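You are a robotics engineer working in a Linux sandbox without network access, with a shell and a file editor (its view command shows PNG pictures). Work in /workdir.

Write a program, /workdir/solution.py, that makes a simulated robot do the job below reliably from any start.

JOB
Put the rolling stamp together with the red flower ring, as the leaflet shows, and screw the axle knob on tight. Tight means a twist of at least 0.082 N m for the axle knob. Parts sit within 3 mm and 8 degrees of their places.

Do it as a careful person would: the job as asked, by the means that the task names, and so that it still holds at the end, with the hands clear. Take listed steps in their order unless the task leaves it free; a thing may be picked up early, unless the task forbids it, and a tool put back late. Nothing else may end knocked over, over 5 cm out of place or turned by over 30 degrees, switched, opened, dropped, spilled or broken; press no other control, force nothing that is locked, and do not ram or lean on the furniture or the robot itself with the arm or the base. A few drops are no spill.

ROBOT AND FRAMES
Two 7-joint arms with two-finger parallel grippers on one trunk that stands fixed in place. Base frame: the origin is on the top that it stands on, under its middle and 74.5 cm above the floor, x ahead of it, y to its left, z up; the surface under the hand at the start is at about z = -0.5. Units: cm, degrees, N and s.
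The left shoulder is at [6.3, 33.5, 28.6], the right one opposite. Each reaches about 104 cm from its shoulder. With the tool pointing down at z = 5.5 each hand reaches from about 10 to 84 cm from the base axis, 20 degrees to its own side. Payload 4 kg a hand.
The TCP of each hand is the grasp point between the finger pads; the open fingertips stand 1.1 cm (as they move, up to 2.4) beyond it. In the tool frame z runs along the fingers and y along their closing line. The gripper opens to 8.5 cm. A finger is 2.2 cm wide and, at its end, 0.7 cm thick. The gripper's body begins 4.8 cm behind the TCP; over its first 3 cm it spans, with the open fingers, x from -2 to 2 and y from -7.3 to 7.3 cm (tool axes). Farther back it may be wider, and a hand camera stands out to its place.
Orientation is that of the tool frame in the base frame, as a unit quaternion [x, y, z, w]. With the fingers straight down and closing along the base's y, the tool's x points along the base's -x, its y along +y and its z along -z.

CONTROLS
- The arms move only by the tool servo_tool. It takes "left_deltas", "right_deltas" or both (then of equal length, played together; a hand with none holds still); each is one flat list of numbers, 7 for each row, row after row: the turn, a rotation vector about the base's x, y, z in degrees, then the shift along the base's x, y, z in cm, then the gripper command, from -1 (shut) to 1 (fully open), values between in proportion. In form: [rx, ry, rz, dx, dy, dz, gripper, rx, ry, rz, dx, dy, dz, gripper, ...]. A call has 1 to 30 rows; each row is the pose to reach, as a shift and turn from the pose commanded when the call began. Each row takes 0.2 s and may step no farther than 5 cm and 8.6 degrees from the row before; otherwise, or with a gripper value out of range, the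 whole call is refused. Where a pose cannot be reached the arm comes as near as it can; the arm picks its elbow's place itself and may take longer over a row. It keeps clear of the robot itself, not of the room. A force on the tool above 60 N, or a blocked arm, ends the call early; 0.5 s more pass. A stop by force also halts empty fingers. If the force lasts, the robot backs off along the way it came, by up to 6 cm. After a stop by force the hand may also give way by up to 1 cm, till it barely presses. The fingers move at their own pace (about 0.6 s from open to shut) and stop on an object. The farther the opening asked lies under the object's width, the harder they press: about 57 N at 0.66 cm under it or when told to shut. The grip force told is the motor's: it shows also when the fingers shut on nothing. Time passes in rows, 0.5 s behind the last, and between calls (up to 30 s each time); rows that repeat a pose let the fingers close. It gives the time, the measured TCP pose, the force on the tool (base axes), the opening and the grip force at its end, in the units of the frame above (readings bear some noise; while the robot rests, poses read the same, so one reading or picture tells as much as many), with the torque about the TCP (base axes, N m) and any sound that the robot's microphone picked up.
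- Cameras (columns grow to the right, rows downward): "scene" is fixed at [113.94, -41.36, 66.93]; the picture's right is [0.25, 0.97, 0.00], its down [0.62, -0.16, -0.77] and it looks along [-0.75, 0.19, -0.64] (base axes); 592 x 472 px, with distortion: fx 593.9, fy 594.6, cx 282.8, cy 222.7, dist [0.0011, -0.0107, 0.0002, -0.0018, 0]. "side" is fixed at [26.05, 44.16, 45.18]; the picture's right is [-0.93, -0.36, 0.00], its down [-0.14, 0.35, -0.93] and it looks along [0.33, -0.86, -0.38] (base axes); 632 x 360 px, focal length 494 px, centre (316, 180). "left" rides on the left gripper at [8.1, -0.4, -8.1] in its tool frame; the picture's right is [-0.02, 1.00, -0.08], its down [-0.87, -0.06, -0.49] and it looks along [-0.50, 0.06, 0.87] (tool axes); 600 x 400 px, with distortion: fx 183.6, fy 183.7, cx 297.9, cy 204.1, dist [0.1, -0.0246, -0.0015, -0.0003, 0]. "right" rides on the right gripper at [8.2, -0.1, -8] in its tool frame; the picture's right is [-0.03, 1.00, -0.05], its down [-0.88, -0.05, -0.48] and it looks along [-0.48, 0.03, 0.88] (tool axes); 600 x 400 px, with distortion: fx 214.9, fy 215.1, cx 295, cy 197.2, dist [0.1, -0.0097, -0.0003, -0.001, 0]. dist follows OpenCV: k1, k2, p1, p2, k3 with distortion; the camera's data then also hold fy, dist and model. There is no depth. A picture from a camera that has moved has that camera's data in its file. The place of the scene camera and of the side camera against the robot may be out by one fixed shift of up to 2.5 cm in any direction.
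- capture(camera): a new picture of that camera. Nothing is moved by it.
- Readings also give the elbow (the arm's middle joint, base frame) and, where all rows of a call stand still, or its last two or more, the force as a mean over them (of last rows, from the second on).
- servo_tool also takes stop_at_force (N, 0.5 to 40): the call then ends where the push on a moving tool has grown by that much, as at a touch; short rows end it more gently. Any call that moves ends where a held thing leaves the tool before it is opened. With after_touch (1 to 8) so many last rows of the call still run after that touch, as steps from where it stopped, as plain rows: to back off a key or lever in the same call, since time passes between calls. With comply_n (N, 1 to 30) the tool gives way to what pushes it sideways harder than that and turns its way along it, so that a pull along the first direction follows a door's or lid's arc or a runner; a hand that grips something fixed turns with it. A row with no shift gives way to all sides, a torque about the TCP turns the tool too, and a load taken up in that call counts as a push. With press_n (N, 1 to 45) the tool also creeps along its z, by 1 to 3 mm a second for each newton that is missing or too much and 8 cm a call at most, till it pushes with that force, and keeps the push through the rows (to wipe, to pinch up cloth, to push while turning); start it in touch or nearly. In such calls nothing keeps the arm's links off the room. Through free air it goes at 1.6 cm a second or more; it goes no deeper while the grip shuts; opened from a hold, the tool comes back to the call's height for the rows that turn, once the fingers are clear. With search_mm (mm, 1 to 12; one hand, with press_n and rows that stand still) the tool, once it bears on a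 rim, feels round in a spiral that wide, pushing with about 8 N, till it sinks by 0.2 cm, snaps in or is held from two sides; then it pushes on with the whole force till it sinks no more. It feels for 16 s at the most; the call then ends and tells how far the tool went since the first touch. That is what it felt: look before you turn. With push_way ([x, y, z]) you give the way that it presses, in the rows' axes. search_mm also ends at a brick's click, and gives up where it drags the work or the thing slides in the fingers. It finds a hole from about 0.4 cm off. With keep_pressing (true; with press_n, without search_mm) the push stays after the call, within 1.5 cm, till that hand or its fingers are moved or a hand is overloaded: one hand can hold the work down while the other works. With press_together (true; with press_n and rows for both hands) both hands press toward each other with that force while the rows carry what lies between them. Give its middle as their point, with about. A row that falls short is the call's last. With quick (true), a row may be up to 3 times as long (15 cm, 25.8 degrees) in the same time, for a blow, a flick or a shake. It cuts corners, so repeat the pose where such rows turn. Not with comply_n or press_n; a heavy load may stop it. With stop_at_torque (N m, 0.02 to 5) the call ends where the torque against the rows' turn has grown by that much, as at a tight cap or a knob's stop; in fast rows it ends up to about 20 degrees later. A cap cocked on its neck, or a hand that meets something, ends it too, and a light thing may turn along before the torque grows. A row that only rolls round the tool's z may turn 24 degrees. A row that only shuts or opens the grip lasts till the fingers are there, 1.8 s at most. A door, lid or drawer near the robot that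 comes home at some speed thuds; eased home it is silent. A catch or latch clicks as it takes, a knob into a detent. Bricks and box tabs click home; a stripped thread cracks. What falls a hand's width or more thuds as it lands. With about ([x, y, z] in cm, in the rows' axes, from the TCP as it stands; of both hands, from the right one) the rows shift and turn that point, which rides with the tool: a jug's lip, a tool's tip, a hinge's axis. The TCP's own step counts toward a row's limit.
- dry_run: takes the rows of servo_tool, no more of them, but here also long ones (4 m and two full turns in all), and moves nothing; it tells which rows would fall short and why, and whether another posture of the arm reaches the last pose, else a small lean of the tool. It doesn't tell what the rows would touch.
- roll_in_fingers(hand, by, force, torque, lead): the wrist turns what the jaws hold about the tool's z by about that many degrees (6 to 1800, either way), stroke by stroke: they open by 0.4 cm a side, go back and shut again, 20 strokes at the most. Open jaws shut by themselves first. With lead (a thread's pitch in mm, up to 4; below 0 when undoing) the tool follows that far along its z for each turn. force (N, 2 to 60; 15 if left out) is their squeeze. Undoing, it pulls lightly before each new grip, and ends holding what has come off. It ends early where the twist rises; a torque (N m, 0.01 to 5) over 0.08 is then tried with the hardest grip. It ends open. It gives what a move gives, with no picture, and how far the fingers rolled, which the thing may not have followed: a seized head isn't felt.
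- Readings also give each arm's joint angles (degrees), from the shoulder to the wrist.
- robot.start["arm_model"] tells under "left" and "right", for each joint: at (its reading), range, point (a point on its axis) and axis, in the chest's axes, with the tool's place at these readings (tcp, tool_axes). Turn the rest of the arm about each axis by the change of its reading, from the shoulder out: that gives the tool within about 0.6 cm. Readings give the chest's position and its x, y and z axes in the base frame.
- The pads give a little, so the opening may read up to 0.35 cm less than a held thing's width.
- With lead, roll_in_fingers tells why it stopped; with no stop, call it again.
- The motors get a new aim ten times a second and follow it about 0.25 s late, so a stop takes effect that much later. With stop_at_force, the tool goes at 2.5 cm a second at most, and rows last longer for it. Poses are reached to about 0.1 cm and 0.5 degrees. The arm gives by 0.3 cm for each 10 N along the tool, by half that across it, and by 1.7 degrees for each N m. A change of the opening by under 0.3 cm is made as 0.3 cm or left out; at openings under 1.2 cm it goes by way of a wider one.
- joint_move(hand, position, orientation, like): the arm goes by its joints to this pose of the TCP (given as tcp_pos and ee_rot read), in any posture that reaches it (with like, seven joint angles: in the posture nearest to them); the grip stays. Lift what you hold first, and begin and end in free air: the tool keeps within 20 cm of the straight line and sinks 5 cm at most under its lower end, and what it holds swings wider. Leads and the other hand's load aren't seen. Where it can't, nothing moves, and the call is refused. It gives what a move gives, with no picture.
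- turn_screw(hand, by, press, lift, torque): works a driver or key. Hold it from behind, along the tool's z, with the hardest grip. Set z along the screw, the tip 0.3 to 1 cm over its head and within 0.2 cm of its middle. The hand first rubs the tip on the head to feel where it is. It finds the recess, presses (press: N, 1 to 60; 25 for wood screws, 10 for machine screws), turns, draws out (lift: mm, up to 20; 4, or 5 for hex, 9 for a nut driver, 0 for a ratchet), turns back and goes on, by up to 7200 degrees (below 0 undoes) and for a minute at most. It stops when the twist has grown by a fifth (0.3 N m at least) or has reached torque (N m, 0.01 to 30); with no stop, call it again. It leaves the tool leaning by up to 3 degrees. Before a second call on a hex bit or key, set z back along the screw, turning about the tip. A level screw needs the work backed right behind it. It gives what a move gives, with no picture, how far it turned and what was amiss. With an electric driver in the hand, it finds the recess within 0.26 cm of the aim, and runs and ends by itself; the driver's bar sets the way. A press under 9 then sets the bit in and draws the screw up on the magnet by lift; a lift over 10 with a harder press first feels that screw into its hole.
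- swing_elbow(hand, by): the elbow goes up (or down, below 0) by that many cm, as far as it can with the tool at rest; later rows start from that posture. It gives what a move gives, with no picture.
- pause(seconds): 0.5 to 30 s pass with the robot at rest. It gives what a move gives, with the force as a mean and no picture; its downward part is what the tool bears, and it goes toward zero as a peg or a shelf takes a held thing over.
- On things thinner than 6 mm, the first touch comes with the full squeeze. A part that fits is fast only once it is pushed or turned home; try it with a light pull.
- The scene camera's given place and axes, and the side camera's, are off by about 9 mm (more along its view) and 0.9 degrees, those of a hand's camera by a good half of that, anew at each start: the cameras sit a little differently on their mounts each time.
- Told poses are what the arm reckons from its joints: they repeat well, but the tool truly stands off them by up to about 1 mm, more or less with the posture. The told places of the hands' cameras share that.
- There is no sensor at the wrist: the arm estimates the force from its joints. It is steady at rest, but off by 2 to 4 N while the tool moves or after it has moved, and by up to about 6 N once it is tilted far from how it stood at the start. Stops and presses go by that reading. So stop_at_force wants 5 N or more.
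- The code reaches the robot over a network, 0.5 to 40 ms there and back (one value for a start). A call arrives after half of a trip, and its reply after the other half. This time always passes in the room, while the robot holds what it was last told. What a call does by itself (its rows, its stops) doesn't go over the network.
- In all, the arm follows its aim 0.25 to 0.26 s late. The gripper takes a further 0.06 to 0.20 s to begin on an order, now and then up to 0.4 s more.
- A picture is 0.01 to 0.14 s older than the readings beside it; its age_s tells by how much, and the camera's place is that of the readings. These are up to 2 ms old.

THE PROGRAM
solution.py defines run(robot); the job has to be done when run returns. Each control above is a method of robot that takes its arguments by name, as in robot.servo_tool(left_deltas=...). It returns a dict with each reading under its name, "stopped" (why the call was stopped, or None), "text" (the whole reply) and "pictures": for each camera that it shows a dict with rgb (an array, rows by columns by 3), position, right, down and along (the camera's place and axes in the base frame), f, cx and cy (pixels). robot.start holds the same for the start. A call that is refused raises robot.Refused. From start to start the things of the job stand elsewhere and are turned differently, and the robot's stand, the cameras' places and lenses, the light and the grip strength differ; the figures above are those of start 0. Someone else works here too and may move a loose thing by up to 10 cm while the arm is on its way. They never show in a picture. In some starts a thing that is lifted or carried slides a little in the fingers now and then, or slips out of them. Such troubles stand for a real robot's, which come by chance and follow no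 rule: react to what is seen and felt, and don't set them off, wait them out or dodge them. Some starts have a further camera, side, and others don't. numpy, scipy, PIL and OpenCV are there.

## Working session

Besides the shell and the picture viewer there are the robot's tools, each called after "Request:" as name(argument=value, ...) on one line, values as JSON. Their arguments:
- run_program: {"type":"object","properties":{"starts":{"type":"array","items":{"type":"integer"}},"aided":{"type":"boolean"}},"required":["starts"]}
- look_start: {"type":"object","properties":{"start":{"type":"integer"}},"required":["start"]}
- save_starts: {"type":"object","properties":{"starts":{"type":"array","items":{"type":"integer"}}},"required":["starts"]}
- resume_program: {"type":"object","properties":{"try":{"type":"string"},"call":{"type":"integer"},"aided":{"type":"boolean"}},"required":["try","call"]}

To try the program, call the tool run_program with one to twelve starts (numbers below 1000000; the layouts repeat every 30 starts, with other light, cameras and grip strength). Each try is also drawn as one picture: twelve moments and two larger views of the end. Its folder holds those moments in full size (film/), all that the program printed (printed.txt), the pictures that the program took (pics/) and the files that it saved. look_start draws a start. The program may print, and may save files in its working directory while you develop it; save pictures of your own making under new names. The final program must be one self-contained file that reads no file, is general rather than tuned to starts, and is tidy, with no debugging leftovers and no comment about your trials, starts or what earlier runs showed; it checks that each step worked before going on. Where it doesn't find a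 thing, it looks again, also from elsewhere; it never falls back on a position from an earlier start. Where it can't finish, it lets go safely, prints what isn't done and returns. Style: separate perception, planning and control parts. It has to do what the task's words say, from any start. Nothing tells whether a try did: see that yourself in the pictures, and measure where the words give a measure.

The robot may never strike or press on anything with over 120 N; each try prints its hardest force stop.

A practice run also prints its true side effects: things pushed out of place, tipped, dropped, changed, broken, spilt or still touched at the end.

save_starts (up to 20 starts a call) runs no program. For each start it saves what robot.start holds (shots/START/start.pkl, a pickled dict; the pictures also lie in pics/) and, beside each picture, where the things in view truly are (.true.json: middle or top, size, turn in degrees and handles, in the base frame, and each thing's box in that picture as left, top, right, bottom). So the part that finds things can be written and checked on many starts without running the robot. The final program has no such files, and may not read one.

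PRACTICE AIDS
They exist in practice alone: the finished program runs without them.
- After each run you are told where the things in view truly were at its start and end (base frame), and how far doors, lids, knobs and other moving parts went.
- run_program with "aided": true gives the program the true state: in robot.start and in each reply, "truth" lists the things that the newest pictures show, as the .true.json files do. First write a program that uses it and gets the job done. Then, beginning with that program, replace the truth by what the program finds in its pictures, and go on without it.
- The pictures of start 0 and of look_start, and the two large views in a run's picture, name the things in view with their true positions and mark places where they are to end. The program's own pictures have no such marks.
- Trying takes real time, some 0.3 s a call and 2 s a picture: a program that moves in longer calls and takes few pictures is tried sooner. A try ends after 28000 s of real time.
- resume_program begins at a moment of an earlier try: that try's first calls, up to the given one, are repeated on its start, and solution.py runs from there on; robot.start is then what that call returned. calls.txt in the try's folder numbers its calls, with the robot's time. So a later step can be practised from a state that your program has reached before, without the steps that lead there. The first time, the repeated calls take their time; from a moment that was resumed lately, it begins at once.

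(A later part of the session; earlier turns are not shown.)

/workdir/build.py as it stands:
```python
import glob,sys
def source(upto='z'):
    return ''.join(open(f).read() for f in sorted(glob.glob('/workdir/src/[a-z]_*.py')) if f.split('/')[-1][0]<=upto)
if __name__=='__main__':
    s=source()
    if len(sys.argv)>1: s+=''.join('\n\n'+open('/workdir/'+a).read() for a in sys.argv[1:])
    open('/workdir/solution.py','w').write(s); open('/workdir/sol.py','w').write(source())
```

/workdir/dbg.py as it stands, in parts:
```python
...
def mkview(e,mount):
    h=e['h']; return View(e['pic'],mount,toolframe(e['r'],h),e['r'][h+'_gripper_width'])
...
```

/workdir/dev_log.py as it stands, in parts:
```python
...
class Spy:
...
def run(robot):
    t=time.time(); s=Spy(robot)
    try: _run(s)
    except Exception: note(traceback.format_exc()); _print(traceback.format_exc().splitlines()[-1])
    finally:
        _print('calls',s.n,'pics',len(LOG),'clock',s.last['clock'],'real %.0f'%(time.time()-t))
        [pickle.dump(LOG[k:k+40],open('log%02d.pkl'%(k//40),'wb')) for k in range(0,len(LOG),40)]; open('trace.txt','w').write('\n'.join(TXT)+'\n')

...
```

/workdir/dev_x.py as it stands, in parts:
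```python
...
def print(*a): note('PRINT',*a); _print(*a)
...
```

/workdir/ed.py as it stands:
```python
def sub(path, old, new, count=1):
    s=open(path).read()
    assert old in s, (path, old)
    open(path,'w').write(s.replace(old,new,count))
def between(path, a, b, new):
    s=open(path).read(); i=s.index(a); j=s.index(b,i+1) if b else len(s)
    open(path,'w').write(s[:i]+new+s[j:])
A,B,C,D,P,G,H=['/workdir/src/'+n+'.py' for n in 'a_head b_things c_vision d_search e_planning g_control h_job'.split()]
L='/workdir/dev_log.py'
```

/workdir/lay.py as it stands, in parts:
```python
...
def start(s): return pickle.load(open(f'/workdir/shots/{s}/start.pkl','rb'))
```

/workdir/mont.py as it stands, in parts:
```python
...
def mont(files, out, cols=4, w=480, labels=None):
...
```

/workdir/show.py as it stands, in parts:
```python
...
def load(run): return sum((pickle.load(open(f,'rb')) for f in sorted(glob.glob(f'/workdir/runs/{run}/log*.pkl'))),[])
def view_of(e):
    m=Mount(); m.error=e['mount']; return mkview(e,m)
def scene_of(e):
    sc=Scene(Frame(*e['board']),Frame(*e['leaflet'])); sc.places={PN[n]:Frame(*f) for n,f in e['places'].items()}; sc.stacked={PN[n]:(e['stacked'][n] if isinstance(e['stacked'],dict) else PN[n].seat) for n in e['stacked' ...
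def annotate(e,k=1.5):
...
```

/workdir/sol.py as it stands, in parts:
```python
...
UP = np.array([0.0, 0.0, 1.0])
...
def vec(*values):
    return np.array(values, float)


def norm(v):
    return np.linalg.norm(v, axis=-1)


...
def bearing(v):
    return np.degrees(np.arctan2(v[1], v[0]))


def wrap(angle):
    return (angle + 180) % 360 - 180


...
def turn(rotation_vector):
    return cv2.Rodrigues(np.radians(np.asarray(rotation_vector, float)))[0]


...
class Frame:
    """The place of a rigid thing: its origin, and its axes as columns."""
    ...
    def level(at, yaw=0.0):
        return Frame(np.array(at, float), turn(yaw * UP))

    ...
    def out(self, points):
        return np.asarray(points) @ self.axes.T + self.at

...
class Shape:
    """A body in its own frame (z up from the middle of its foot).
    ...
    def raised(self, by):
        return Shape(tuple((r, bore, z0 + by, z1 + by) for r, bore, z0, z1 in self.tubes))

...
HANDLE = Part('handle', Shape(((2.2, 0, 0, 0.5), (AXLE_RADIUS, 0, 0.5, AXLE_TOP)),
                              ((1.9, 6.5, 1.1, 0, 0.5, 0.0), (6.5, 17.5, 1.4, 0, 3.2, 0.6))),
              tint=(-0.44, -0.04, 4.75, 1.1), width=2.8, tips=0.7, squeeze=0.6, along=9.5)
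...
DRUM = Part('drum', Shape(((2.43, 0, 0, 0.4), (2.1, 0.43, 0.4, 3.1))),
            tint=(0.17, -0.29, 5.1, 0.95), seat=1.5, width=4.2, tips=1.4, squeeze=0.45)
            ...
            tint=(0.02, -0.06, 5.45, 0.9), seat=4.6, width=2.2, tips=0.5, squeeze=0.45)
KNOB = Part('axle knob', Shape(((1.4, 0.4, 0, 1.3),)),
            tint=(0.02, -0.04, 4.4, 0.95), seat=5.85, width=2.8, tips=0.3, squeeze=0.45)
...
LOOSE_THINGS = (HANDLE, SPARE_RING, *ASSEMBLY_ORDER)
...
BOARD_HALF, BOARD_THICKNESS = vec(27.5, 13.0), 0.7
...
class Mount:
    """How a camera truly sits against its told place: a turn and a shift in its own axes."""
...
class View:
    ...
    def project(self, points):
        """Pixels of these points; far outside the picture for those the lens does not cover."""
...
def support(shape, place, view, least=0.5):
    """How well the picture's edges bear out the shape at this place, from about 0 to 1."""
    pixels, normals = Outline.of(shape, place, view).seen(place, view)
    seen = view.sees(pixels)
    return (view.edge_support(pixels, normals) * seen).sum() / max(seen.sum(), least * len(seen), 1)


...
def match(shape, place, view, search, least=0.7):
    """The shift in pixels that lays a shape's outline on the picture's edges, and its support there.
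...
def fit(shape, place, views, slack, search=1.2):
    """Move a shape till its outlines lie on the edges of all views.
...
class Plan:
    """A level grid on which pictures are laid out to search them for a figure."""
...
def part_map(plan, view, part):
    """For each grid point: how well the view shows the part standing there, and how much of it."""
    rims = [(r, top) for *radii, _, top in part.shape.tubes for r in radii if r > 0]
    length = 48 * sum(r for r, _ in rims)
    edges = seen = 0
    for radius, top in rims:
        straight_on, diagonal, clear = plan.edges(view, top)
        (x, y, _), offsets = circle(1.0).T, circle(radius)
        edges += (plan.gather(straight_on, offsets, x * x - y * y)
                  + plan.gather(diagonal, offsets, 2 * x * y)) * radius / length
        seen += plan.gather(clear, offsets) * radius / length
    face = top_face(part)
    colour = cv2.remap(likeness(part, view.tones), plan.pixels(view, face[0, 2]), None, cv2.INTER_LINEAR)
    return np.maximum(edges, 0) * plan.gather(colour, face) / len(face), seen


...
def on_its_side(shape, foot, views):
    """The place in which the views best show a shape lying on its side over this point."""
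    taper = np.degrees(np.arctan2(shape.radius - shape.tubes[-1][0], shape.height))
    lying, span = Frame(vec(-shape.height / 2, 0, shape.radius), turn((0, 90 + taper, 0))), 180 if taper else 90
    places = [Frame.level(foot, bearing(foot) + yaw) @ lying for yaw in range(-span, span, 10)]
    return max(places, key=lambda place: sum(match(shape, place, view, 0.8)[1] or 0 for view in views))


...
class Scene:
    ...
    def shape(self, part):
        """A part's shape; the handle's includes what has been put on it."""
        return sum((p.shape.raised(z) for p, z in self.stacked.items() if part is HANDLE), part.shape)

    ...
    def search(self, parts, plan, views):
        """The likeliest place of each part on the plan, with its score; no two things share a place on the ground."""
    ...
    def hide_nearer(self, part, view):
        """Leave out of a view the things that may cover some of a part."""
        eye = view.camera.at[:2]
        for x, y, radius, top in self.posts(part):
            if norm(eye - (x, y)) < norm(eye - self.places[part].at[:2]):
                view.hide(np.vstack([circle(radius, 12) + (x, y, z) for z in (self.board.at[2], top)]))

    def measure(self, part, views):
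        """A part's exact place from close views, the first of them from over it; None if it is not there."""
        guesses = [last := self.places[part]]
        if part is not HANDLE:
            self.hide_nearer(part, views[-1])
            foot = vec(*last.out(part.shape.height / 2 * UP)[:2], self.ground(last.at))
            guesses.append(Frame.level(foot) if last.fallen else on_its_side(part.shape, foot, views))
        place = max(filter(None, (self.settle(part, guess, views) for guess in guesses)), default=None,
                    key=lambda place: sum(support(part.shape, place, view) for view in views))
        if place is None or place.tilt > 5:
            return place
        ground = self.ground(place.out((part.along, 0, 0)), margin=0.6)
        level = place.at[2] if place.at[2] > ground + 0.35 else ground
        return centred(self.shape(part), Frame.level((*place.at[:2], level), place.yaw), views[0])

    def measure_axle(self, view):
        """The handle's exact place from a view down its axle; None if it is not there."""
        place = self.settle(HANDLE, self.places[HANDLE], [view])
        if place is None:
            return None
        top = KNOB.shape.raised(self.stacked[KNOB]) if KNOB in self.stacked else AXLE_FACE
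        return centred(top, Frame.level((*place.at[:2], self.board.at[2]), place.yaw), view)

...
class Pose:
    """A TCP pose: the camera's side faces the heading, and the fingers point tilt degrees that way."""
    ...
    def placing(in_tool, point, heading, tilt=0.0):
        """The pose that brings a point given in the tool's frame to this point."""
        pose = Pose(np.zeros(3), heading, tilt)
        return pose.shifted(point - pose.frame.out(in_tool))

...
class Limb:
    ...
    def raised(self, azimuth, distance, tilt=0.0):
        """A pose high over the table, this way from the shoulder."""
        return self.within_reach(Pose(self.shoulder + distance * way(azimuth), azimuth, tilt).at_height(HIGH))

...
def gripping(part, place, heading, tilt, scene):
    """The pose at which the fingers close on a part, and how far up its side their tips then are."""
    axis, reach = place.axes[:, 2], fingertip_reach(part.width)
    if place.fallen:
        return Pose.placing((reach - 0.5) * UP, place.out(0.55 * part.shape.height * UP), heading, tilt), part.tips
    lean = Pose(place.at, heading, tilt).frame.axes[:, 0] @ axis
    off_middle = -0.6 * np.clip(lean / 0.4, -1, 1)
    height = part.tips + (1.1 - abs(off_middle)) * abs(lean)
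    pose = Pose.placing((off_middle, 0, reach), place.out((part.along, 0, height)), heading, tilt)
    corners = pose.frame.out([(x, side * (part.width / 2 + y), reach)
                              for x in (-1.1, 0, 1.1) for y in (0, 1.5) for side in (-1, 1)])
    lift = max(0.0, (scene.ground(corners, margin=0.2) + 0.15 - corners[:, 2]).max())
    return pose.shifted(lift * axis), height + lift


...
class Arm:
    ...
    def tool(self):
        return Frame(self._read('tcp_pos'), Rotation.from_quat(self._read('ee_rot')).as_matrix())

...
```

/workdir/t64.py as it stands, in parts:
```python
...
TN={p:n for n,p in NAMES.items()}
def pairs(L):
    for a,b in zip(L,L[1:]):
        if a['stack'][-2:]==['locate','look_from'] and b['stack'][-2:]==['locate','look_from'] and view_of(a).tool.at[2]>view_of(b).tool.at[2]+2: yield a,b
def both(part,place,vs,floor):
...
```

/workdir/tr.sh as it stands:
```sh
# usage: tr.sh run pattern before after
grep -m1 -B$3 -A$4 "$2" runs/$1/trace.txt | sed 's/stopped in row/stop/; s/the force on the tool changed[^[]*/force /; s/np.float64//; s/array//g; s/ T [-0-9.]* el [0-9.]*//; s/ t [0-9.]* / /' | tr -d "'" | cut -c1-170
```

```bash
cd /workdir && export OMP_NUM_THREADS=1 && python - <<'E'
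import glob,re,numpy as np,collections
D=collections.defaultdict(list)
for f in sorted(glob.glob('runs/0[4-7]*/trace.txt')):
    for l in open(f):
        m=re.match(r'\s+hold (.*?) \[.*?\] px \[(.*?)\].*?true \(array\(\[(.*?)\]\), (\d+)\)',l)
        if m:
            px=np.hypot(*map(float,m[2].split())); t=np.array([float(x) for x in m[3].split(',')])
            D[(m[1],int(m[4])>150)].append((round(px,1),f.split('/')[1],t.round(2).tolist(),int(m[4])))
for k,v in D.items():
    a=np.array([x[0] for x in v]); print(k,len(v),np.percentile(a,[50,90,99]).round(1)); print('    ',[(float(x[0]),)+x[1:] for x in sorted(v)[::-1][:6]])
E
cat > t66.py <<'E'
from show import *
L=load('074_start0'); E=[e for e in L if e['n'] in (396,398,400)]
L=load('070_start151'); E+=[e for e in L if e['part']=='axle knob'][-3:]
ims=[]
for e in E:
    v=view_of(e); c=(v.project(v.tool.out(e['held'][0]))*5).astype(int); im=annotate(e,5); ims.append(im[c[1]-190:c[1]+140,c[0]-165:c[0]+165])
cv2.imwrite('v/a.png',np.hstack(ims))
E
python t66.py
```

```text
('spacer', False) 171 [0.6 1.4 8.5]
     [(9.2, '042_start100', [12.24, -10.56, 9.32], 0), (8.6, '072_start4', [0.08, -0.04, -0.57], 90), (8.5, '072_start4', [0.05, -0.04, -0.56], 90), (7.8, '042_start100', [12.21, -10.6, 9.27], 0), (7.7, '042_start100', [12.35, -10.47, 9.28], 0), (7.4, '042_start100', [12.25, -10.6, 9.29], 0)]
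('drum', False) 127 [0.6 1.4 3.9]
     [(4.3, '040_start148', [0.1, 0.01, 0.65], 0), (4.1, '057_start384', [-0.13, -0.01, 0.81], 1), (3.5, '052_start398', [-0.06, 0.19, 0.76], 0), (3.1, '052_start398', [-0.06, 0.18, 0.69], 0), (3.0, '041_start108', [0.09, -0.06, 0.14], 10), (2.2, '052_start334', [0.04, 0.01, 0.3], 1)]
('flower ring', False) 115 [0.7 2.1 5.9]
     [(7.3, '052_start202', [0.08, 0.01, 0.37], 1), (6.1, '040_start151', [0.21, 0.06, 0.37], 1), (4.9, '052_start398', [-0.04, 0.16, 0.29], 1), (4.8, '052_start398', [-0.06, 0.15, 0.67], 0), (4.4, '064_start246', [0.03, 0.03, 0.74], 0), (4.0, '045_start153', [-0.12, -0.08, 0.36], 1)]
('side disc', False) 113 [0.8 1.2 1.9]
     [(2.4, '070_start73', [0.01, -0.0, -0.04], 0), (1.9, '040_start146', [-0.04, -0.01, -0.06], 0), (1.7, '045_start168', [0.01, -0.02, -0.01], 0), (1.5, '045_start153', [-0.05, 0.01, -0.05], 0), (1.4, '040_start155', [0.19, -0.01, -0.13], 0), (1.4, '040_start153', [-0.05, 0.03, 0.0], 0)]
('axle knob', False) 110 [1.3 2.6 4.8]
     [(5.4, '045_start167', [-0.01, 0.01, -0.41], 0), (4.9, '040_start145', [-0.03, -0.06, -0.2], 0), (4.3, '052_start334', [-0.06, 0.02, -0.04], 0), (3.8, '040_start145', [-0.02, -0.1, -0.25], 0), (3.7, '045_start159', [0.01, 0.03, -0.21], 0), (3.7, '041_start104', [-0.06, -0.03, -0.06], 0)]
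('spacer', True) 16 [0.7 1.  1.3]
     [(1.3, '074_start0', [0.05, -0.01, -0.0], 179), (1.1, '074_start4', [0.04, -0.03, -0.07], 179), (0.9, '073_start4', [-0.06, 0.01, -0.07], 179), (0.9, '044_start101', [-0.01, 0.03, -0.14], 179), (0.9, '041_start114', [-0.06, 0.04, -0.03], 180), (0.8, '044_start101', [-0.06, 0.05, -0.14], 179)]
('flower ring', True) 8 [0.8 0.9 1. ]
     [(1.0, '074_start0', [0.06, 0.04, 0.01], 180), (0.8, '074_start4', [0.1, 0.01, -0.08], 180), (0.8, '074_start3', [0.16, -0.02, -0.1], 180), (0.8, '074_start3', [0.07, -0.02, 0.0], 180), (0.7, '074_start4', [-0.02, -0.03, -0.08], 180), (0.5, '041_start100', [-0.03, 0.01, 0.01], 180)]
('axle knob', True) 14 [3.6 5.3 7. ]
     [(7.2, '074_start4', [0.06, 0.01, -0.36], 180), (5.6, '074_start0', [0.05, -0.01, -0.0], 180), (4.6, '074_start0', [0.02, 0.02, 0.03], 180), (4.3, '074_start0', [0.04, 0.04, -0.04], 180), (4.0, '074_start0', [0.12, 0.06, 0.03], 180), (3.9, '074_start4', [0.03, 0.0, -0.07], 180)]
```

View /workdir/v/a.png

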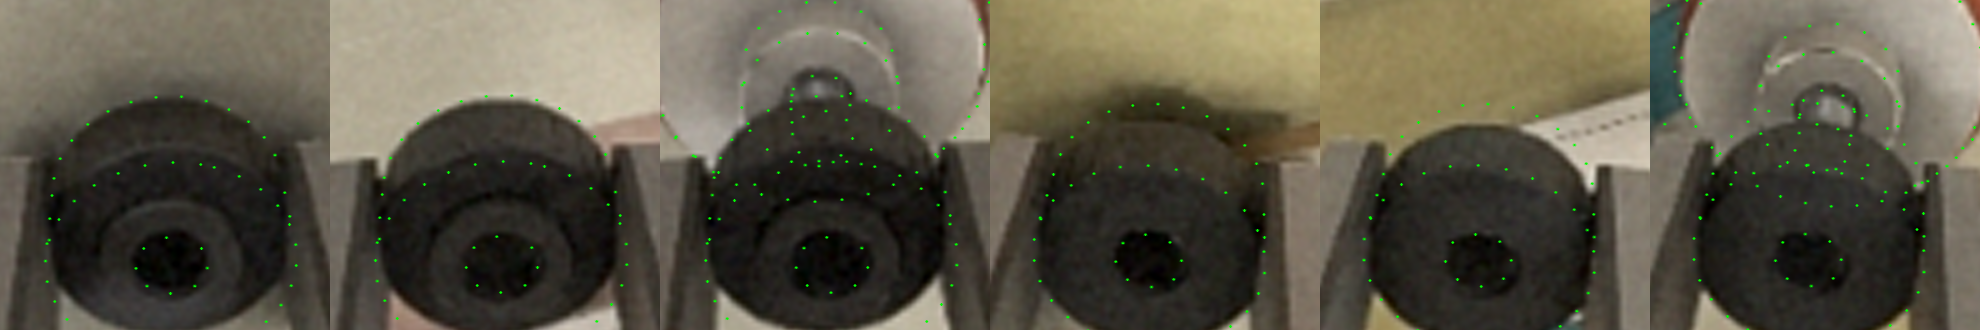

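```bash
cd /workdir && export OMP_NUM_THREADS=1 && python - <<'E'
import glob,json,collections
C=collections.Counter()
for d in glob.glob('shots/*'):
    T={}
    for f in glob.glob(d+'/pics/*.true.json'):
        for t in json.load(open(f))['things']: T[t['name']]=t
    for n,t in T.items():
        if t['tilt']>5: C[(n,int(d[6:])%30,t['tilt'])]+=1
print(C)
E
cat > t67.py <<'E'
from t64 import *
ims=[]; S=[]
for run in ('074_start0','074_start3','074_start4'):
    L=load(run)
    for a,b in pairs(L):
        t=a['truth'].get('axle knob')
        if not t or abs(t['tilt']-90)>10 or norm((view_of(b).tool.at-t['centre'])[:2])>3: continue
        vs=[view_of(a),view_of(b)]; S.append((run,vs,t,scene_of(b)))
    for v,e in zip(S[-1][1],(0,1)):
        c=v.project(vec(*S[-1][2]['centre'])).astype(int); im=v.rgb.astype(np.uint8)[...,::-1]
        ims.append(cv2.resize(im[c[1]-32:c[1]+32,c[0]-32:c[0]+32],None,fx=4.5,fy=4.5,interpolation=cv2.INTER_CUBIC))
cv2.imwrite('v/a.png',np.hstack(ims))
for h,r in ((0.01,0.8),(0.1,0.8),(0.2,0.8),(0.3,0.8),(0.2,0.7),(0.3,0.7)):
    sh=Shape(((r,0,0,h),(1.4,0.4,h,1.3))); out=[]
    for run,vs,t,sc in S:
        g=on_its_side(KNOB.shape,vec(*t['centre'][:2],sc.board.at[2]),vs); o=[]
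        for q in (g,g@Frame(1.3*UP,turn((180,0,0)))):
            p,_=fit(sh,q,vs,(1,1,.3,10,10,10)); o.append(sum(support(sh,p,v) for v in vs))
        out.append('%.2f/%.2f'%tuple(o))
    print(h,r,*out)
E
python t67.py
```

```text
Counter({('side disc', 20, 13): 12, ('spacer', 1, 24): 4, ('side disc', 16, 15): 3})
0.01 0.8 1.13/1.10 1.05/0.93 1.23/1.14 1.32/1.30 1.28/1.06 1.27/1.21 1.33/1.20
0.1 0.8 1.16/0.99 1.24/0.99 1.17/1.08 1.30/1.10 1.42/0.96 1.27/1.06 1.45/1.33
0.2 0.8 1.02/1.00 1.18/1.10 1.26/1.23 1.19/1.08 1.10/1.18 0.96/0.60 1.47/1.26
0.3 0.8 0.75/1.30 1.15/1.27 1.32/1.37 1.40/1.46 1.20/1.38 1.28/1.29 1.49/1.52
0.2 0.7 1.04/0.93 1.16/1.02 1.11/1.21 1.17/1.10 1.09/1.10 0.93/0.99 1.47/1.31
0.3 0.7 0.74/1.38 1.22/1.22 1.33/1.41 1.41/1.44 1.23/1.41 1.33/1.24 1.45/1.36
```

View /workdir/v/a.png

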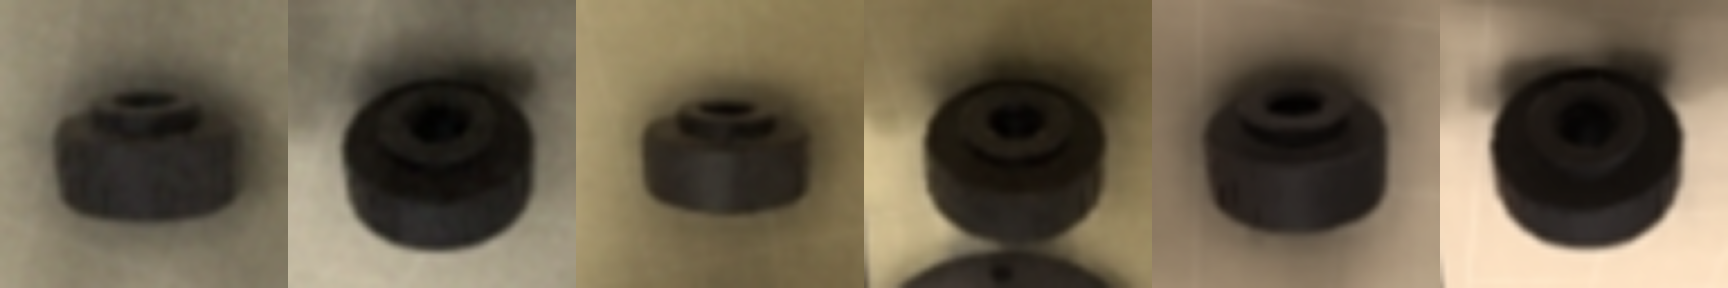

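```bash
cd /workdir && export OMP_NUM_THREADS=1 && cat > t68.py <<'E'
from t64 import *
# knob perception over logged runs: stock, measure, axle look, hold
R=dict(stock=[],score=[],meas=[],axle=[],rnd=[],hold=[],track=[])
runs=[d[5:] for p in ('070','064','057','052','045') for d in sorted(glob.glob('runs/%s_*'%p))]
for run in runs:
    L=load(run)
    if not L or not any(e['truth'] for e in L): continue
    E=[e for e in L if 'survey' in e['stack']]; nxt=[e for e in L if e['places']]
    if not E or not nxt: continue
    sc=scene_of(nxt[0]); m=Mount(); m.error=nxt[0]['mount']; vs=[mkview(e,m) for e in E]
    t=next(e['truth']['axle knob'] for e in E if 'axle knob' in e['truth']); sc.places={}
    p,s=sc.search(LOOSE_THINGS,Plan(sc.board,BOARD_HALF+13,0.15),vs)[KNOB]; R['stock'].append(norm((p.at-t['centre'])[:2])); R['score'].append(s)
    for a,b in pairs(L):
        t=a['truth'].get('axle knob'); sc=scene_of(b)
        if t and KNOB in sc.places and norm((view_of(b).tool.at-t['centre'])[:2])<2:
            p=sc.measure(KNOB,[view_of(a),view_of(b)]); R['meas'].append(9 if p is None or p.fallen else norm((p.at-t['centre'])[:2]))
    mark=None
    for e in L:
        t=e['truth'].get('axle knob')
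        if e['stacked'] and 'axle knob' in e['stacked'] and 'look_down_axle' in e['stack'] and t and t['centre'][2]>5:
            sc=scene_of(e); v=view_of(e); h=sc.measure_axle(v); R['axle'].append(9 if h is None else norm((h.at-t['centre'])[:2]))
            if h: sc.places[HANDLE]=h; rim=Shape(tuple((r,0,*z) for r,_,*z in KNOB.shape.tubes)).raised(sc.stacked[KNOB]); R['rnd'].append(match(rim,h,v,0.15,least=0.0)[1])
        if e['part']=='axle knob':
            v=view_of(e); pl=v.tool@Frame(*e['held'])
            if e['stack'][-1]=='take': mark=match(KNOB.shape,pl,v,0.3,least=0.3)[0]
            else: R['hold'].append(norm(match(KNOB.shape,pl,v,1.0,least=0.3)[0]-mark))
for k,v in R.items():
    if v: print(k,len(v),np.percentile(v,[0,10,50,90,97,100]).round(2))
E
python t68.py
python - <<'E'
from ed import *
sub(B,"Shape(((1.4, 0.4, 0, 1.3),))","Shape(((0.8, 0.4, 0, 0.3), (1.4, 0.4, 0.3, 1.3)))")
sub(D,'''    rims = [(r, top) for *radii, _, top in part.shape.tubes for r in radii if r > 0]
''','''    uncovered = [tube for tube in part.shape.tubes if tube[0] >= part.shape.tubes[-1][0]]
    rims = [(r, top) for *radii, _, top in uncovered for r in radii if r > 0]
''')
sub(D,'''    lying, span = Frame(vec(-shape.height / 2, 0, shape.radius), turn((0, 90 + taper, 0))), 180 if taper else 90
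''','''    lying = Frame(vec(-shape.height / 2, 0, shape.radius), turn((0, 90 + taper, 0)))
    span = 90 if len(shape.tubes) == 1 else 180     # a plain tube has no top and foot
''')
sub(P,'''        return Pose.placing((reach - 0.5) * UP, place.out(0.55 * part.shape.height * UP), heading, tilt), part.tips
''','''        _, _, bottom, top = part.shape.tubes[-1]
        middle = place.out(max((bottom + top) / 2, top - 1.0) * UP)
        return Pose.placing((reach - 0.5) * UP, middle, heading, tilt), part.tips
''')
E
python build.py dev_log.py dev_side.py; echo after; python t68.py
cat > t69.py <<'E'
from t64 import *
for run in ('074_start0','074_start3','074_start4'):
    L=load(run)
    for a,b in pairs(L):
        t=a['truth'].get('axle knob')
        if not t or abs(t['tilt']-90)>10 or norm((view_of(b).tool.at-t['centre'])[:2])>3: continue
        vs=[view_of(a),view_of(b)]; sc=scene_of(b); last=sc.places[KNOB]; p=sc.measure(KNOB,vs)
        g=on_its_side(KNOB.shape,vec(*t['centre'][:2],sc.board.at[2]),vs); o=[]
        for q in (g,g@Frame(1.3*UP,turn((180,0,0)))):
            f,_=fit(KNOB.shape,q,vs,(1,1,.3,10,10,10)); o.append(round(float(sum(support(KNOB.shape,f,v) for v in vs)),2))
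        print(run,a['n'],last.fallen,p and (round(p.tilt),round(wrap(bearing(p.axes[:,2])-bearing(p.at)))),round(wrap(bearing(g.axes[:,2])-bearing(g.at))),o)
E
python t69.py
```

```text
stock 33 [0.   0.04 0.08 0.16 0.17 0.19]
score 33 [0.5  0.56 0.63 0.67 0.68 0.71]
meas 44 [0.01 0.04 0.07 0.16 0.19 0.2 ]
axle 168 [0.   0.03 0.07 0.12 0.18 0.23]
rnd 168 [0.92 0.95 0.97 0.98 0.98 0.99]
hold 65 [0.03 0.3  1.48 2.58 3.73 5.46]
after
Still running in the background as job /tmp/bash_jobs.1000/442fec13482a (pid 21768).
```

```bash
cat /tmp/bash_jobs.1000/442fec13482a/stdout /tmp/bash_jobs.1000/442fec13482a/stderr | tail -16
```

```text
rnd 168 [0.92 0.95 0.97 0.98 0.98 0.99]
hold 65 [0.03 0.3  1.48 2.58 3.73 5.46]
after
stock 33 [0.   0.04 0.08 0.16 0.17 0.19]
score 33 [0.5  0.56 0.63 0.67 0.68 0.71]
meas 44 [0.01 0.03 0.06 0.15 0.19 0.21]
axle 168 [0.01 0.03 0.07 0.12 0.18 0.23]
rnd 168 [0.92 0.95 0.97 0.98 0.98 0.99]
hold 65 [0.04 0.27 0.82 1.63 1.83 4.01]
074_start0 373 False (89, -173) -170 [1.24, 1.22]
074_start0 377 True (91, 7) -170 [1.23, 1.15]
074_start3 352 False (88, 159) 160 [1.41, 1.32]
074_start3 356 False (90, 159) 160 [1.4, 1.4]
074_start3 360 True (92, -22) 160 [1.34, 1.2]
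074_start4 371 False (89, 93) 91 [1.31, 1.28]
074_start4 375 True (91, -87) 91 [1.49, 1.45]
```

```bash
cd /workdir && export OMP_NUM_THREADS=1 && python - <<'E'
from ed import *
sub(D,'''            guesses.append(Frame.level(foot) if last.fallen else on_its_side(part.shape, foot, views))
''','''            guesses += [Frame.level(foot), on_its_side(part.shape, foot, views)]
''')
E
python build.py dev_log.py dev_side.py; python t69.py
cat > t70.py <<'E'
from t64 import *
import collections
R=collections.defaultdict(list)
runs=[d[5:] for p in ('070','064','057','052','045','040') for d in sorted(glob.glob('runs/%s_*'%p))]
for run in runs:
    L=load(run)
    for a,b in pairs(L):
        sc=scene_of(b); vs=[view_of(a),view_of(b)]
        part=min(sc.places,key=lambda p:norm((sc.places[p].out((p.along,0,0))-vs[1].tool.at)[:2]))
        t=a['truth'].get(TN[part])
        if part is HANDLE or not t: continue
        off=norm((sc.places[part].at-t['centre'])[:2]); p=sc.measure(part,vs)
        e=9 if p is None else norm((p.out(part.shape.height/2*UP)-t['centre'])[:2])
        if e>0.35 or abs(p.tilt-t['tilt'])>8: print(run,a['n'],part.name,'off %.1f'%off,p and round(p.tilt),t['tilt'],round(e,2))
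        else: R[part.name].append(e)
for k,v in R.items(): print(k,len(v),np.percentile(v,[50,90,100]).round(2))
E
timeout 550 python t70.py
```

```text
074_start0 373 False (89, -173) -170 [1.24, 1.22]
074_start0 377 True (89, -174) -170 [1.23, 1.15]
074_start3 352 False (88, 159) 160 [1.41, 1.32]
074_start3 356 False (90, 159) 160 [1.4, 1.4]
074_start3 360 True (89, 159) 160 [1.34, 1.2]
074_start4 371 False (89, 93) 91 [1.31, 1.28]
074_start4 375 True (89, 94) 91 [1.49, 1.45]
070_start151 42 spacer off 0.1 8 23 0.26
057_start241 42 spacer off 0.1 15 24 0.12
045_start166 115 side disc off 0.1 6 15 0.11
045_start167 134 side disc off 0.1 None 0 9
040_start145 63 drum off 0.1 None 0 9
040_start146 152 axle knob off 0.0 None 0 9
040_start148 90 drum off 0.2 None 0 9
040_start150 26 spacer off 0.2 None 0 9
040_start152 38 spacer off 0.0 None 0 9
040_start154 26 spacer off 0.1 None 0 9
spacer 64 [0.07 0.16 0.22]
drum 60 [0.07 0.13 0.22]
flower ring 55 [0.06 0.14 0.21]
side disc 57 [0.06 0.13 0.27]
axle knob 61 [0.06 0.13 0.21]
```

Request:
run_program(starts=[73,4,155,167], aided=true)

```text
start 73: the program ran to its end; ended at 990 s after 547 calls; force stops 0; side effects: none; picture: runs/075_start73/film.png
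truly, at the start (base frame, cm): roller handle middle [25.4, 51.2, 3.9], turned -147.0 degrees; spacer middle [60.8, 63.4, 1.0], turned -123.0 degrees; roller drum middle [32.5, 41.1, 2.1], turned -97.0 degrees; flower ring middle [43.1, 34.8, 1.9], turned -48.0 degrees; side disc middle [22.3, 40.2, 1.1], turned 91.0 degrees; axle knob middle [32.3, 29.9, 1.2], turned -4.0 degrees; project board middle [40.3, 46.0, 0.2], turned -153.0 degrees; dot ring middle [58.6, 47.6, 1.9], turned -153.0 degrees; rolling stamp leaflet middle [55.5, 15.4, 13.1], turned -150.0 degrees
truly, at the end (base frame, cm): roller handle middle [45.5, 51.2, 3.9], turned -118.0 degrees; spacer middle [49.1, 58.0, 1.5], turned 14.0 degrees; roller drum middle [49.1, 58.0, 3.6], turned 25.0 degrees; flower ring middle [49.1, 58.1, 3.8], turned -136.0 degrees; side disc middle [49.1, 58.0, 5.7], turned 82.0 degrees; axle knob middle [49.1, 58.0, 7.1], turned 139.0 degrees; project board middle [40.3, 46.1, 0.2], turned -153.0 degrees; dot ring middle [58.6, 47.6, 1.9], turned -153.0 degrees; rolling stamp leaflet middle [55.5, 15.4, 13.1], turned -150.0 degrees
TIPPED spacer [([65.3, 50.2, 1.6], 90)]
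ON spacer [0]
TIPPED drum [([63.3, 49.7, 2.8], 97)]
ON drum [0]
TIPPED flower ring [([61.6, 54.0, 3.2], 90)]
ON flower ring [180]
ON side disc [0]
TIPPED axle knob [([64.7, 49.4, 1.9], 90)]
ON axle knob [0]
The stamp is put together and its axle knob is tight.
calls 547 pics 130 clock 990.0 real 1512

start 4: the program ran to its end; ended at 880 s after 481 calls; force stops 0; side effects: none; picture: runs/075_start4/film.png
truly, at the start (base frame, cm): roller handle middle [48.3, 15.3, 3.5], turned -176.0 degrees; spacer middle [53.3, 23.3, 0.6], turned 145.0 degrees; roller drum middle [21.9, 28.4, 1.7], turned 31.0 degrees; flower ring middle [68.6, 26.9, 1.4], turned -12.0 degrees; side disc middle [25.9, 12.1, 0.7], turned 44.0 degrees; axle knob middle [23.1, 16.9, 0.8], turned -38.0 degrees; rolling stamp leaflet middle [51.7, -4.0, 12.7], turned -174.0 degrees; project board middle [44.6, 24.8, -0.2], turned -169.0 degrees; dot ring middle [62.6, 21.3, 1.4], turned -169.0 degrees
truly, at the end (base frame, cm): roller handle middle [48.4, 15.4, 3.5], turned -177.0 degrees; spacer middle [56.1, 15.7, 1.1], turned 35.0 degrees; roller drum middle [56.1, 15.8, 3.2], turned -169.0 degrees; flower ring middle [56.1, 15.7, 3.3], turned -169.0 degrees; side disc middle [56.1, 15.7, 5.3], turned 95.0 degrees; axle knob middle [56.1, 15.7, 6.7], turned 77.0 degrees; rolling stamp leaflet middle [51.7, -4.0, 12.7], turned -174.0 degrees; project board middle [44.6, 24.8, -0.2], turned -169.0 degrees
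TIPPED spacer [([66.6, 32.8, 1.2], 90)]
ON spacer [180]
TIPPED drum [([64.9, 35.4, 2.4], 97)]
ON drum [0]
TIPPED flower ring [([67.2, 27.8, 2.8], 90)]
ON flower ring [180]
ON side disc [0]
TIPPED axle knob [([69.5, 22.1, 1.5], 90)]
ON axle knob [0]
The stamp is put together and its axle knob is tight.
calls 481 pics 112 clock 879.8 real 1369

start 155: the program ran to its end; ended at 1203 s after 668 calls; force stops 0; side effects: none; picture: runs/075_start155/film.png
truly, at the start (base frame, cm): roller handle middle [55.3, -5.8, 3.5], turned 178.0 degrees; spacer middle [76.7, -18.8, 0.7], turned -166.0 degrees; roller drum middle [71.8, -13.0, 1.7], turned 0.0 degrees; flower ring middle [49.0, -13.4, 1.5], turned -171.0 degrees; side disc middle [52.7, -20.1, 0.8], turned 6.0 degrees; axle knob middle [40.5, -13.7, 0.8], turned -161.0 degrees; rolling stamp leaflet middle [42.6, -40.0, 12.7], turned 148.0 degrees; project board middle [59.3, -13.6, -0.2], turned 145.0 degrees; dot ring middle [69.3, -29.1, 1.5], turned 145.0 degrees
truly, at the end (base frame, cm): roller handle middle [55.4, -5.9, 3.5], turned 176.0 degrees; spacer middle [63.0, -6.4, 1.2], turned 128.0 degrees; roller drum middle [63.0, -6.4, 3.2], turned 127.0 degrees; flower ring middle [63.1, -6.4, 3.4], turned 60.0 degrees; side disc middle [63.0, -6.4, 5.4], turned 39.0 degrees; axle knob middle [63.0, -6.4, 6.7], turned 98.0 degrees; rolling stamp leaflet middle [42.6, -40.0, 12.7], turned 148.0 degrees; project board middle [59.4, -13.6, -0.2], turned 145.0 degrees; dot ring middle [69.3, -29.1, 1.5], turned 145.0 degrees
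TIPPED spacer [([67.8, -17.9, 1.2], 90)]
the right hand did not arrive (stopped in row 5 (right hand): the held thing left the tool; the commanded pose is now the measured one); trying again
the spacer is not on the axle; trying again
the right hand did not arrive (stopped in row 5 (right hand): the held thing left the tool; the commanded pose is now the measured one); trying again
the spacer is not on the axle; trying again
the right hand did not arrive (stopped in row 5 (right hand): the held thing left the tool; the commanded pose is now the measured one); trying again
the spacer is not on the axle; trying again
ON spacer [180]
TIPPED drum [([65.2, -13.1, 2.5], 97)]
the drum is not where it is seen; trying again
ON drum [0]
TIPPED flower ring [([66.1, -12.9, 2.8], 90)]
ON flower ring [180]
ON side disc [0]
TIPPED axle knob [([66.8, -13.1, 1.6], 90)]
ON axle knob [0]
The stamp is put together and its axle knob is tight.
calls 668 pics 183 clock 1203.5 real 1772

start 167: the program ran to its end; ended at 1595 s after 773 calls; force stops 0; side effects: none; picture: runs/075_start167/film.png
truly, at the start (base frame, cm): roller handle middle [44.8, 29.8, 3.7], turned -102.0 degrees; spacer middle [91.7, 44.4, 0.9], turned -67.0 degrees; roller drum middle [47.8, 12.6, 1.9], turned 21.0 degrees; flower ring middle [69.4, 28.4, 1.7], turned -138.0 degrees; side disc middle [60.1, 41.0, 1.0], turned -129.0 degrees; axle knob middle [70.7, 41.8, 1.0], turned -39.0 degrees; rolling stamp leaflet middle [64.3, 0.0, 13.0], turned -167.0 degrees
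truly, at the end (base frame, cm): roller handle middle [50.9, 26.1, 3.7], turned -83.0 degrees; spacer middle [50.0, 33.7, 1.4], turned -54.0 degrees; roller drum middle [50.0, 33.7, 3.4], turned -149.0 degrees; flower ring middle [50.0, 33.7, 3.6], turned -104.0 degrees; side disc middle [50.0, 33.7, 5.6], turned -118.0 degrees; axle knob middle [49.9, 33.7, 6.9], turned 64.0 degrees
cannot tip spacer
ON spacer [0]
TIPPED drum [([66.0, 22.2, 2.7], 97)]
the drum is not where it is seen; trying again
the drum was not found; trying again
the drum was not found; trying again
the drum was not found; trying again
the drum was not found; trying again
ON drum [0]
TIPPED flower ring [([68.3, 22.0, 3.0], 90)]
ON flower ring [180]
ON side disc [0]
TIPPED axle knob [([69.0, 22.0, 1.8], 90)]
ON axle knob [0]
The stamp is put together and its axle knob is tight.
calls 773 pics 253 clock 1594.7 real 2079
```

```bash
cd /workdir && export OMP_NUM_THREADS=1 && python build.py dev_log.py; grep -nE 'measure drum|PRINT|TIPPED' runs/075_start167/trace.txt | sed 's/array//g; s/np.float64//g' | cut -c1-130 | head -50
```

```text
28:PRINT cannot tip spacer
78:PRINT ON spacer [0]
83:   measure drum (([47.88, 12.57,  0.39]), 0, ([ 0.08, -0.03, -0.01]))
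94:PRINT TIPPED drum [([66.0, 22.2, 2.7], 97)]
99:   measure drum None
122:   measure drum None
146:   measure drum None
169:   measure drum None
193:   measure drum None
213:PRINT the drum is not where it is seen; trying again
218:   measure drum None
238:PRINT the drum was not found; trying again
243:   measure drum None
264:PRINT the drum was not found; trying again
269:   measure drum None
289:PRINT the drum was not found; trying again
294:   measure drum None
315:PRINT the drum was not found; trying again
320:   measure drum None
344:   measure drum None
367:   measure drum None
390:   measure drum (([67.45, 21.53,  2.83]), 97, ([ 1.45, -0.67,  3.03]))
405:   measure drum None
429:   measure drum None
452:   measure drum None
475:   measure drum (([57.45, 31.03,  2.87]), 97, ([-0.55,  1.43,  3.17]))
490:   measure drum (([65.45, 20.92,  0.39]), 0, ([ 0.05,  0.02, -0.01]))
521:PRINT ON drum [0]
538:PRINT TIPPED flower ring [([68.3, 22.0, 3.0], 90)]
617:PRINT ON flower ring [180]
652:PRINT ON side disc [0]
668:PRINT TIPPED axle knob [([69.0, 22.0, 1.8], 90)]
745:PRINT ON axle knob [0]
888:PRINT The stamp is put together and its axle knob is tight.
```

Request:
resume_program(try="070_start155", call=184, aided=true)

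```text
start 155: the program ran to its end; ended at 359 s after 0 calls; force stops 0; side effects: none; picture: runs/076_start155/film.png
truly, at the start (base frame, cm): roller handle middle [55.3, -5.8, 3.5], turned 178.0 degrees; spacer middle [76.7, -18.8, 0.7], turned -166.0 degrees; roller drum middle [71.8, -13.0, 1.7], turned 0.0 degrees; flower ring middle [49.0, -13.4, 1.5], turned -171.0 degrees; side disc middle [52.7, -20.1, 0.8], turned 6.0 degrees; axle knob middle [40.5, -13.7, 0.8], turned -161.0 degrees; rolling stamp leaflet middle [42.6, -40.0, 12.7], turned 148.0 degrees; project board middle [59.3, -13.6, -0.2], turned 145.0 degrees; dot ring middle [69.3, -29.1, 1.5], turned 145.0 degrees
truly, at the end (base frame, cm): roller handle middle [55.3, -5.8, 3.5], turned 178.0 degrees; spacer middle [50.0, -2.3, 1.2], turned 139.0 degrees; roller drum middle [71.8, -13.0, 1.7], turned 0.0 degrees; flower ring middle [49.0, -13.4, 1.5], turned -171.0 degrees; side disc middle [52.7, -20.1, 0.8], turned 6.0 degrees; axle knob middle [40.5, -13.7, 0.8], turned -161.0 degrees; rolling stamp leaflet middle [42.6, -40.0, 12.7], turned 148.0 degrees; project board middle [59.3, -13.6, -0.2], turned 145.0 degrees; dot ring middle [69.3, -29.1, 1.5], turned 145.0 degrees
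KeyError: 'scene'
calls 0 pics 0 clock 359.4 real 0
```

```bash
cd /workdir && export OMP_NUM_THREADS=1 && python - <<'E'
from ed import *
sub(L,'''    t=time.time(); s=Spy(robot)
''','''    t=time.time(); s=Spy(robot)
    if 'scene' not in s.start['pictures']: s.start=dict(s.start,pictures=robot.capture(camera='scene')['pictures'])
''')
E
python build.py dev_log.py; cat > t71.py <<'E'
from t64 import *
L=load('075_start167'); k=0; ims=[]
for a,b in pairs(L):
    t=a['truth'].get('roller drum'); sc=scene_of(b)
    if not t or t['tilt']<50: continue
    vs=[view_of(a),view_of(b)]; sc.hide_nearer(DRUM,vs[1]); o=both(DRUM,sc.places[DRUM],vs,sc.board.at[2]); k+=1
    print(a['n'],round(sc.places[DRUM].tilt),*[x and (x[1],round(float(norm(x[0].out(1.55*UP)-t['centre'])),2),round(x[0].tilt)) for x in o])
    if k in(2,14):
        for e in(a,b): e['places']['drum']=(o[1][0].at,o[1][0].axes); ims.append(annotate(e))
mont(ims,'v/a.png',4,480,['']*4)
E
python t71.py
```

```text
82 0 ([-0.14, 0.08], 2.24, 0) ([0.2, 0.12], 3.84, 92)
104 92 ([-0.07, 0.02], 16.2, 0) ([0.09, 0.11], 15.76, 97)
126 96 ([0.07, 0.15], 37.19, 0) ([0.08, 0.16], 37.23, 96)
149 97 ([0.11, 0.0], 35.56, 0) ([0.14, 0.05], 35.13, 99)
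172 95 ([0.08, 0.11], 36.91, 0) ([0.09, 0.15], 37.1, 97)
195 98 ([0.1, 0.04], 36.58, 0) ([0.16, -0.0], 35.93, 93)
218 98 ([0.12, 0.04], 36.48, 0) ([0.17, 0.06], 36.01, 92)
242 98 ([0.11, 0.04], 36.55, 0) ([0.14, 0.04], 36.03, 94)
265 98 ([0.07, 0.04], 36.88, 0) ([0.17, 0.0], 35.89, 96)
289 98 ([0.14, 0.01], 36.53, 0) ([0.17, 0.03], 36.0, 94)
311 96 ([0.08, 0.13], 36.87, 0) ([0.07, 0.16], 37.02, 97)
334 98 ([0.06, 0.02], 34.55, 0) ([0.11, 0.05], 34.05, 95)
356 97 ([0.19, 0.2], 1.58, 0) ([0.74, 0.79], 0.09, 97)
369 0 ([0.04, 0.27], 1.62, 0) ([0.18, 0.23], 2.51, 95)
392 96 ([0.09, 0.14], 27.78, 0) ([0.08, 0.15], 28.01, 97)
414 98 ([0.08, 0.04], 25.82, 0) ([0.15, 0.02], 24.77, 94)
436 97 ([0.25, 0.42], 0.09, 0) ([0.69, 0.77], 0.1, 97)
```

View /workdir/v/a.png

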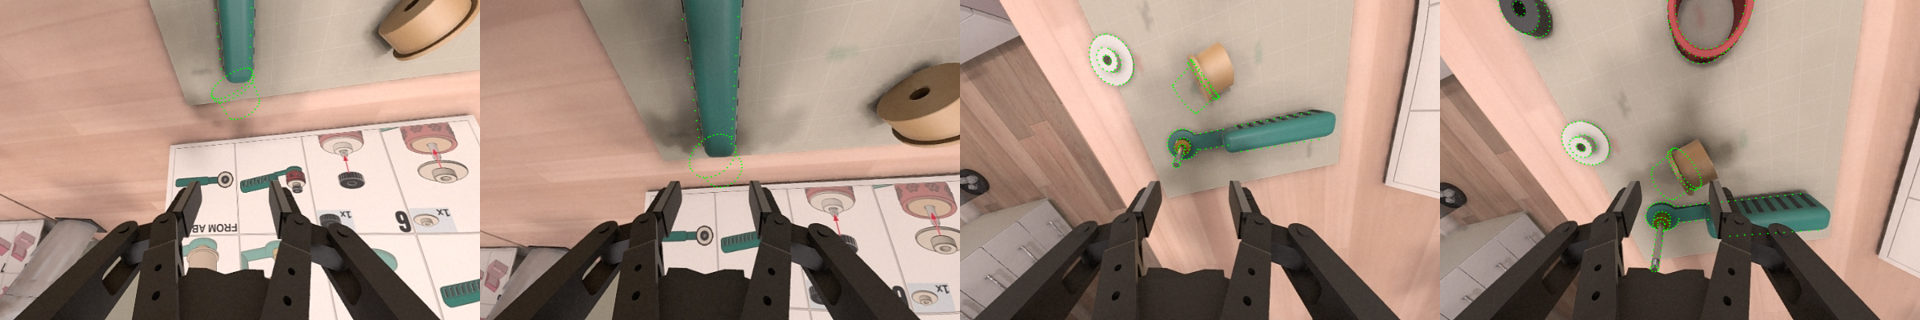

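Request:
resume_program(try="070_start155", call=184, aided=true)

```text
start 155: the program ran to its end; ended at 1021 s after 366 calls; force stops 0; side effects: none; picture: runs/077_start155/film.png
truly, at the start (base frame, cm): roller handle middle [55.3, -5.8, 3.5], turned 178.0 degrees; spacer middle [76.7, -18.8, 0.7], turned -166.0 degrees; roller drum middle [71.8, -13.0, 1.7], turned 0.0 degrees; flower ring middle [49.0, -13.4, 1.5], turned -171.0 degrees; side disc middle [52.7, -20.1, 0.8], turned 6.0 degrees; axle knob middle [40.5, -13.7, 0.8], turned -161.0 degrees; rolling stamp leaflet middle [42.6, -40.0, 12.7], turned 148.0 degrees; project board middle [59.3, -13.6, -0.2], turned 145.0 degrees; dot ring middle [69.3, -29.1, 1.5], turned 145.0 degrees
truly, at the end (base frame, cm): roller handle middle [39.8, -0.3, 3.5], turned -140.0 degrees; spacer middle [45.6, 4.7, 1.2], turned -84.0 degrees; roller drum middle [45.6, 4.6, 3.2], turned 95.0 degrees; flower ring middle [45.7, 4.6, 3.4], turned -83.0 degrees; side disc middle [45.6, 4.7, 5.4], turned 99.0 degrees; axle knob middle [45.6, 4.6, 6.7], turned -82.0 degrees; rolling stamp leaflet middle [42.6, -40.0, 12.7], turned 148.0 degrees; project board middle [59.4, -13.6, -0.2], turned 145.0 degrees; dot ring middle [69.3, -29.1, 1.5], turned 145.0 degrees
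the spacer is out of reach; trying again
the right hand did not arrive (stopped in row 5 (right hand): the held thing left the tool; the commanded pose is now the measured one); trying again
the right hand did not arrive (stopped in row 5 (right hand): the held thing left the tool; the commanded pose is now the measured one); trying again
The stamp is put together and its axle knob is tight.
calls 365 pics 70 clock 1021.1 real 1134
```

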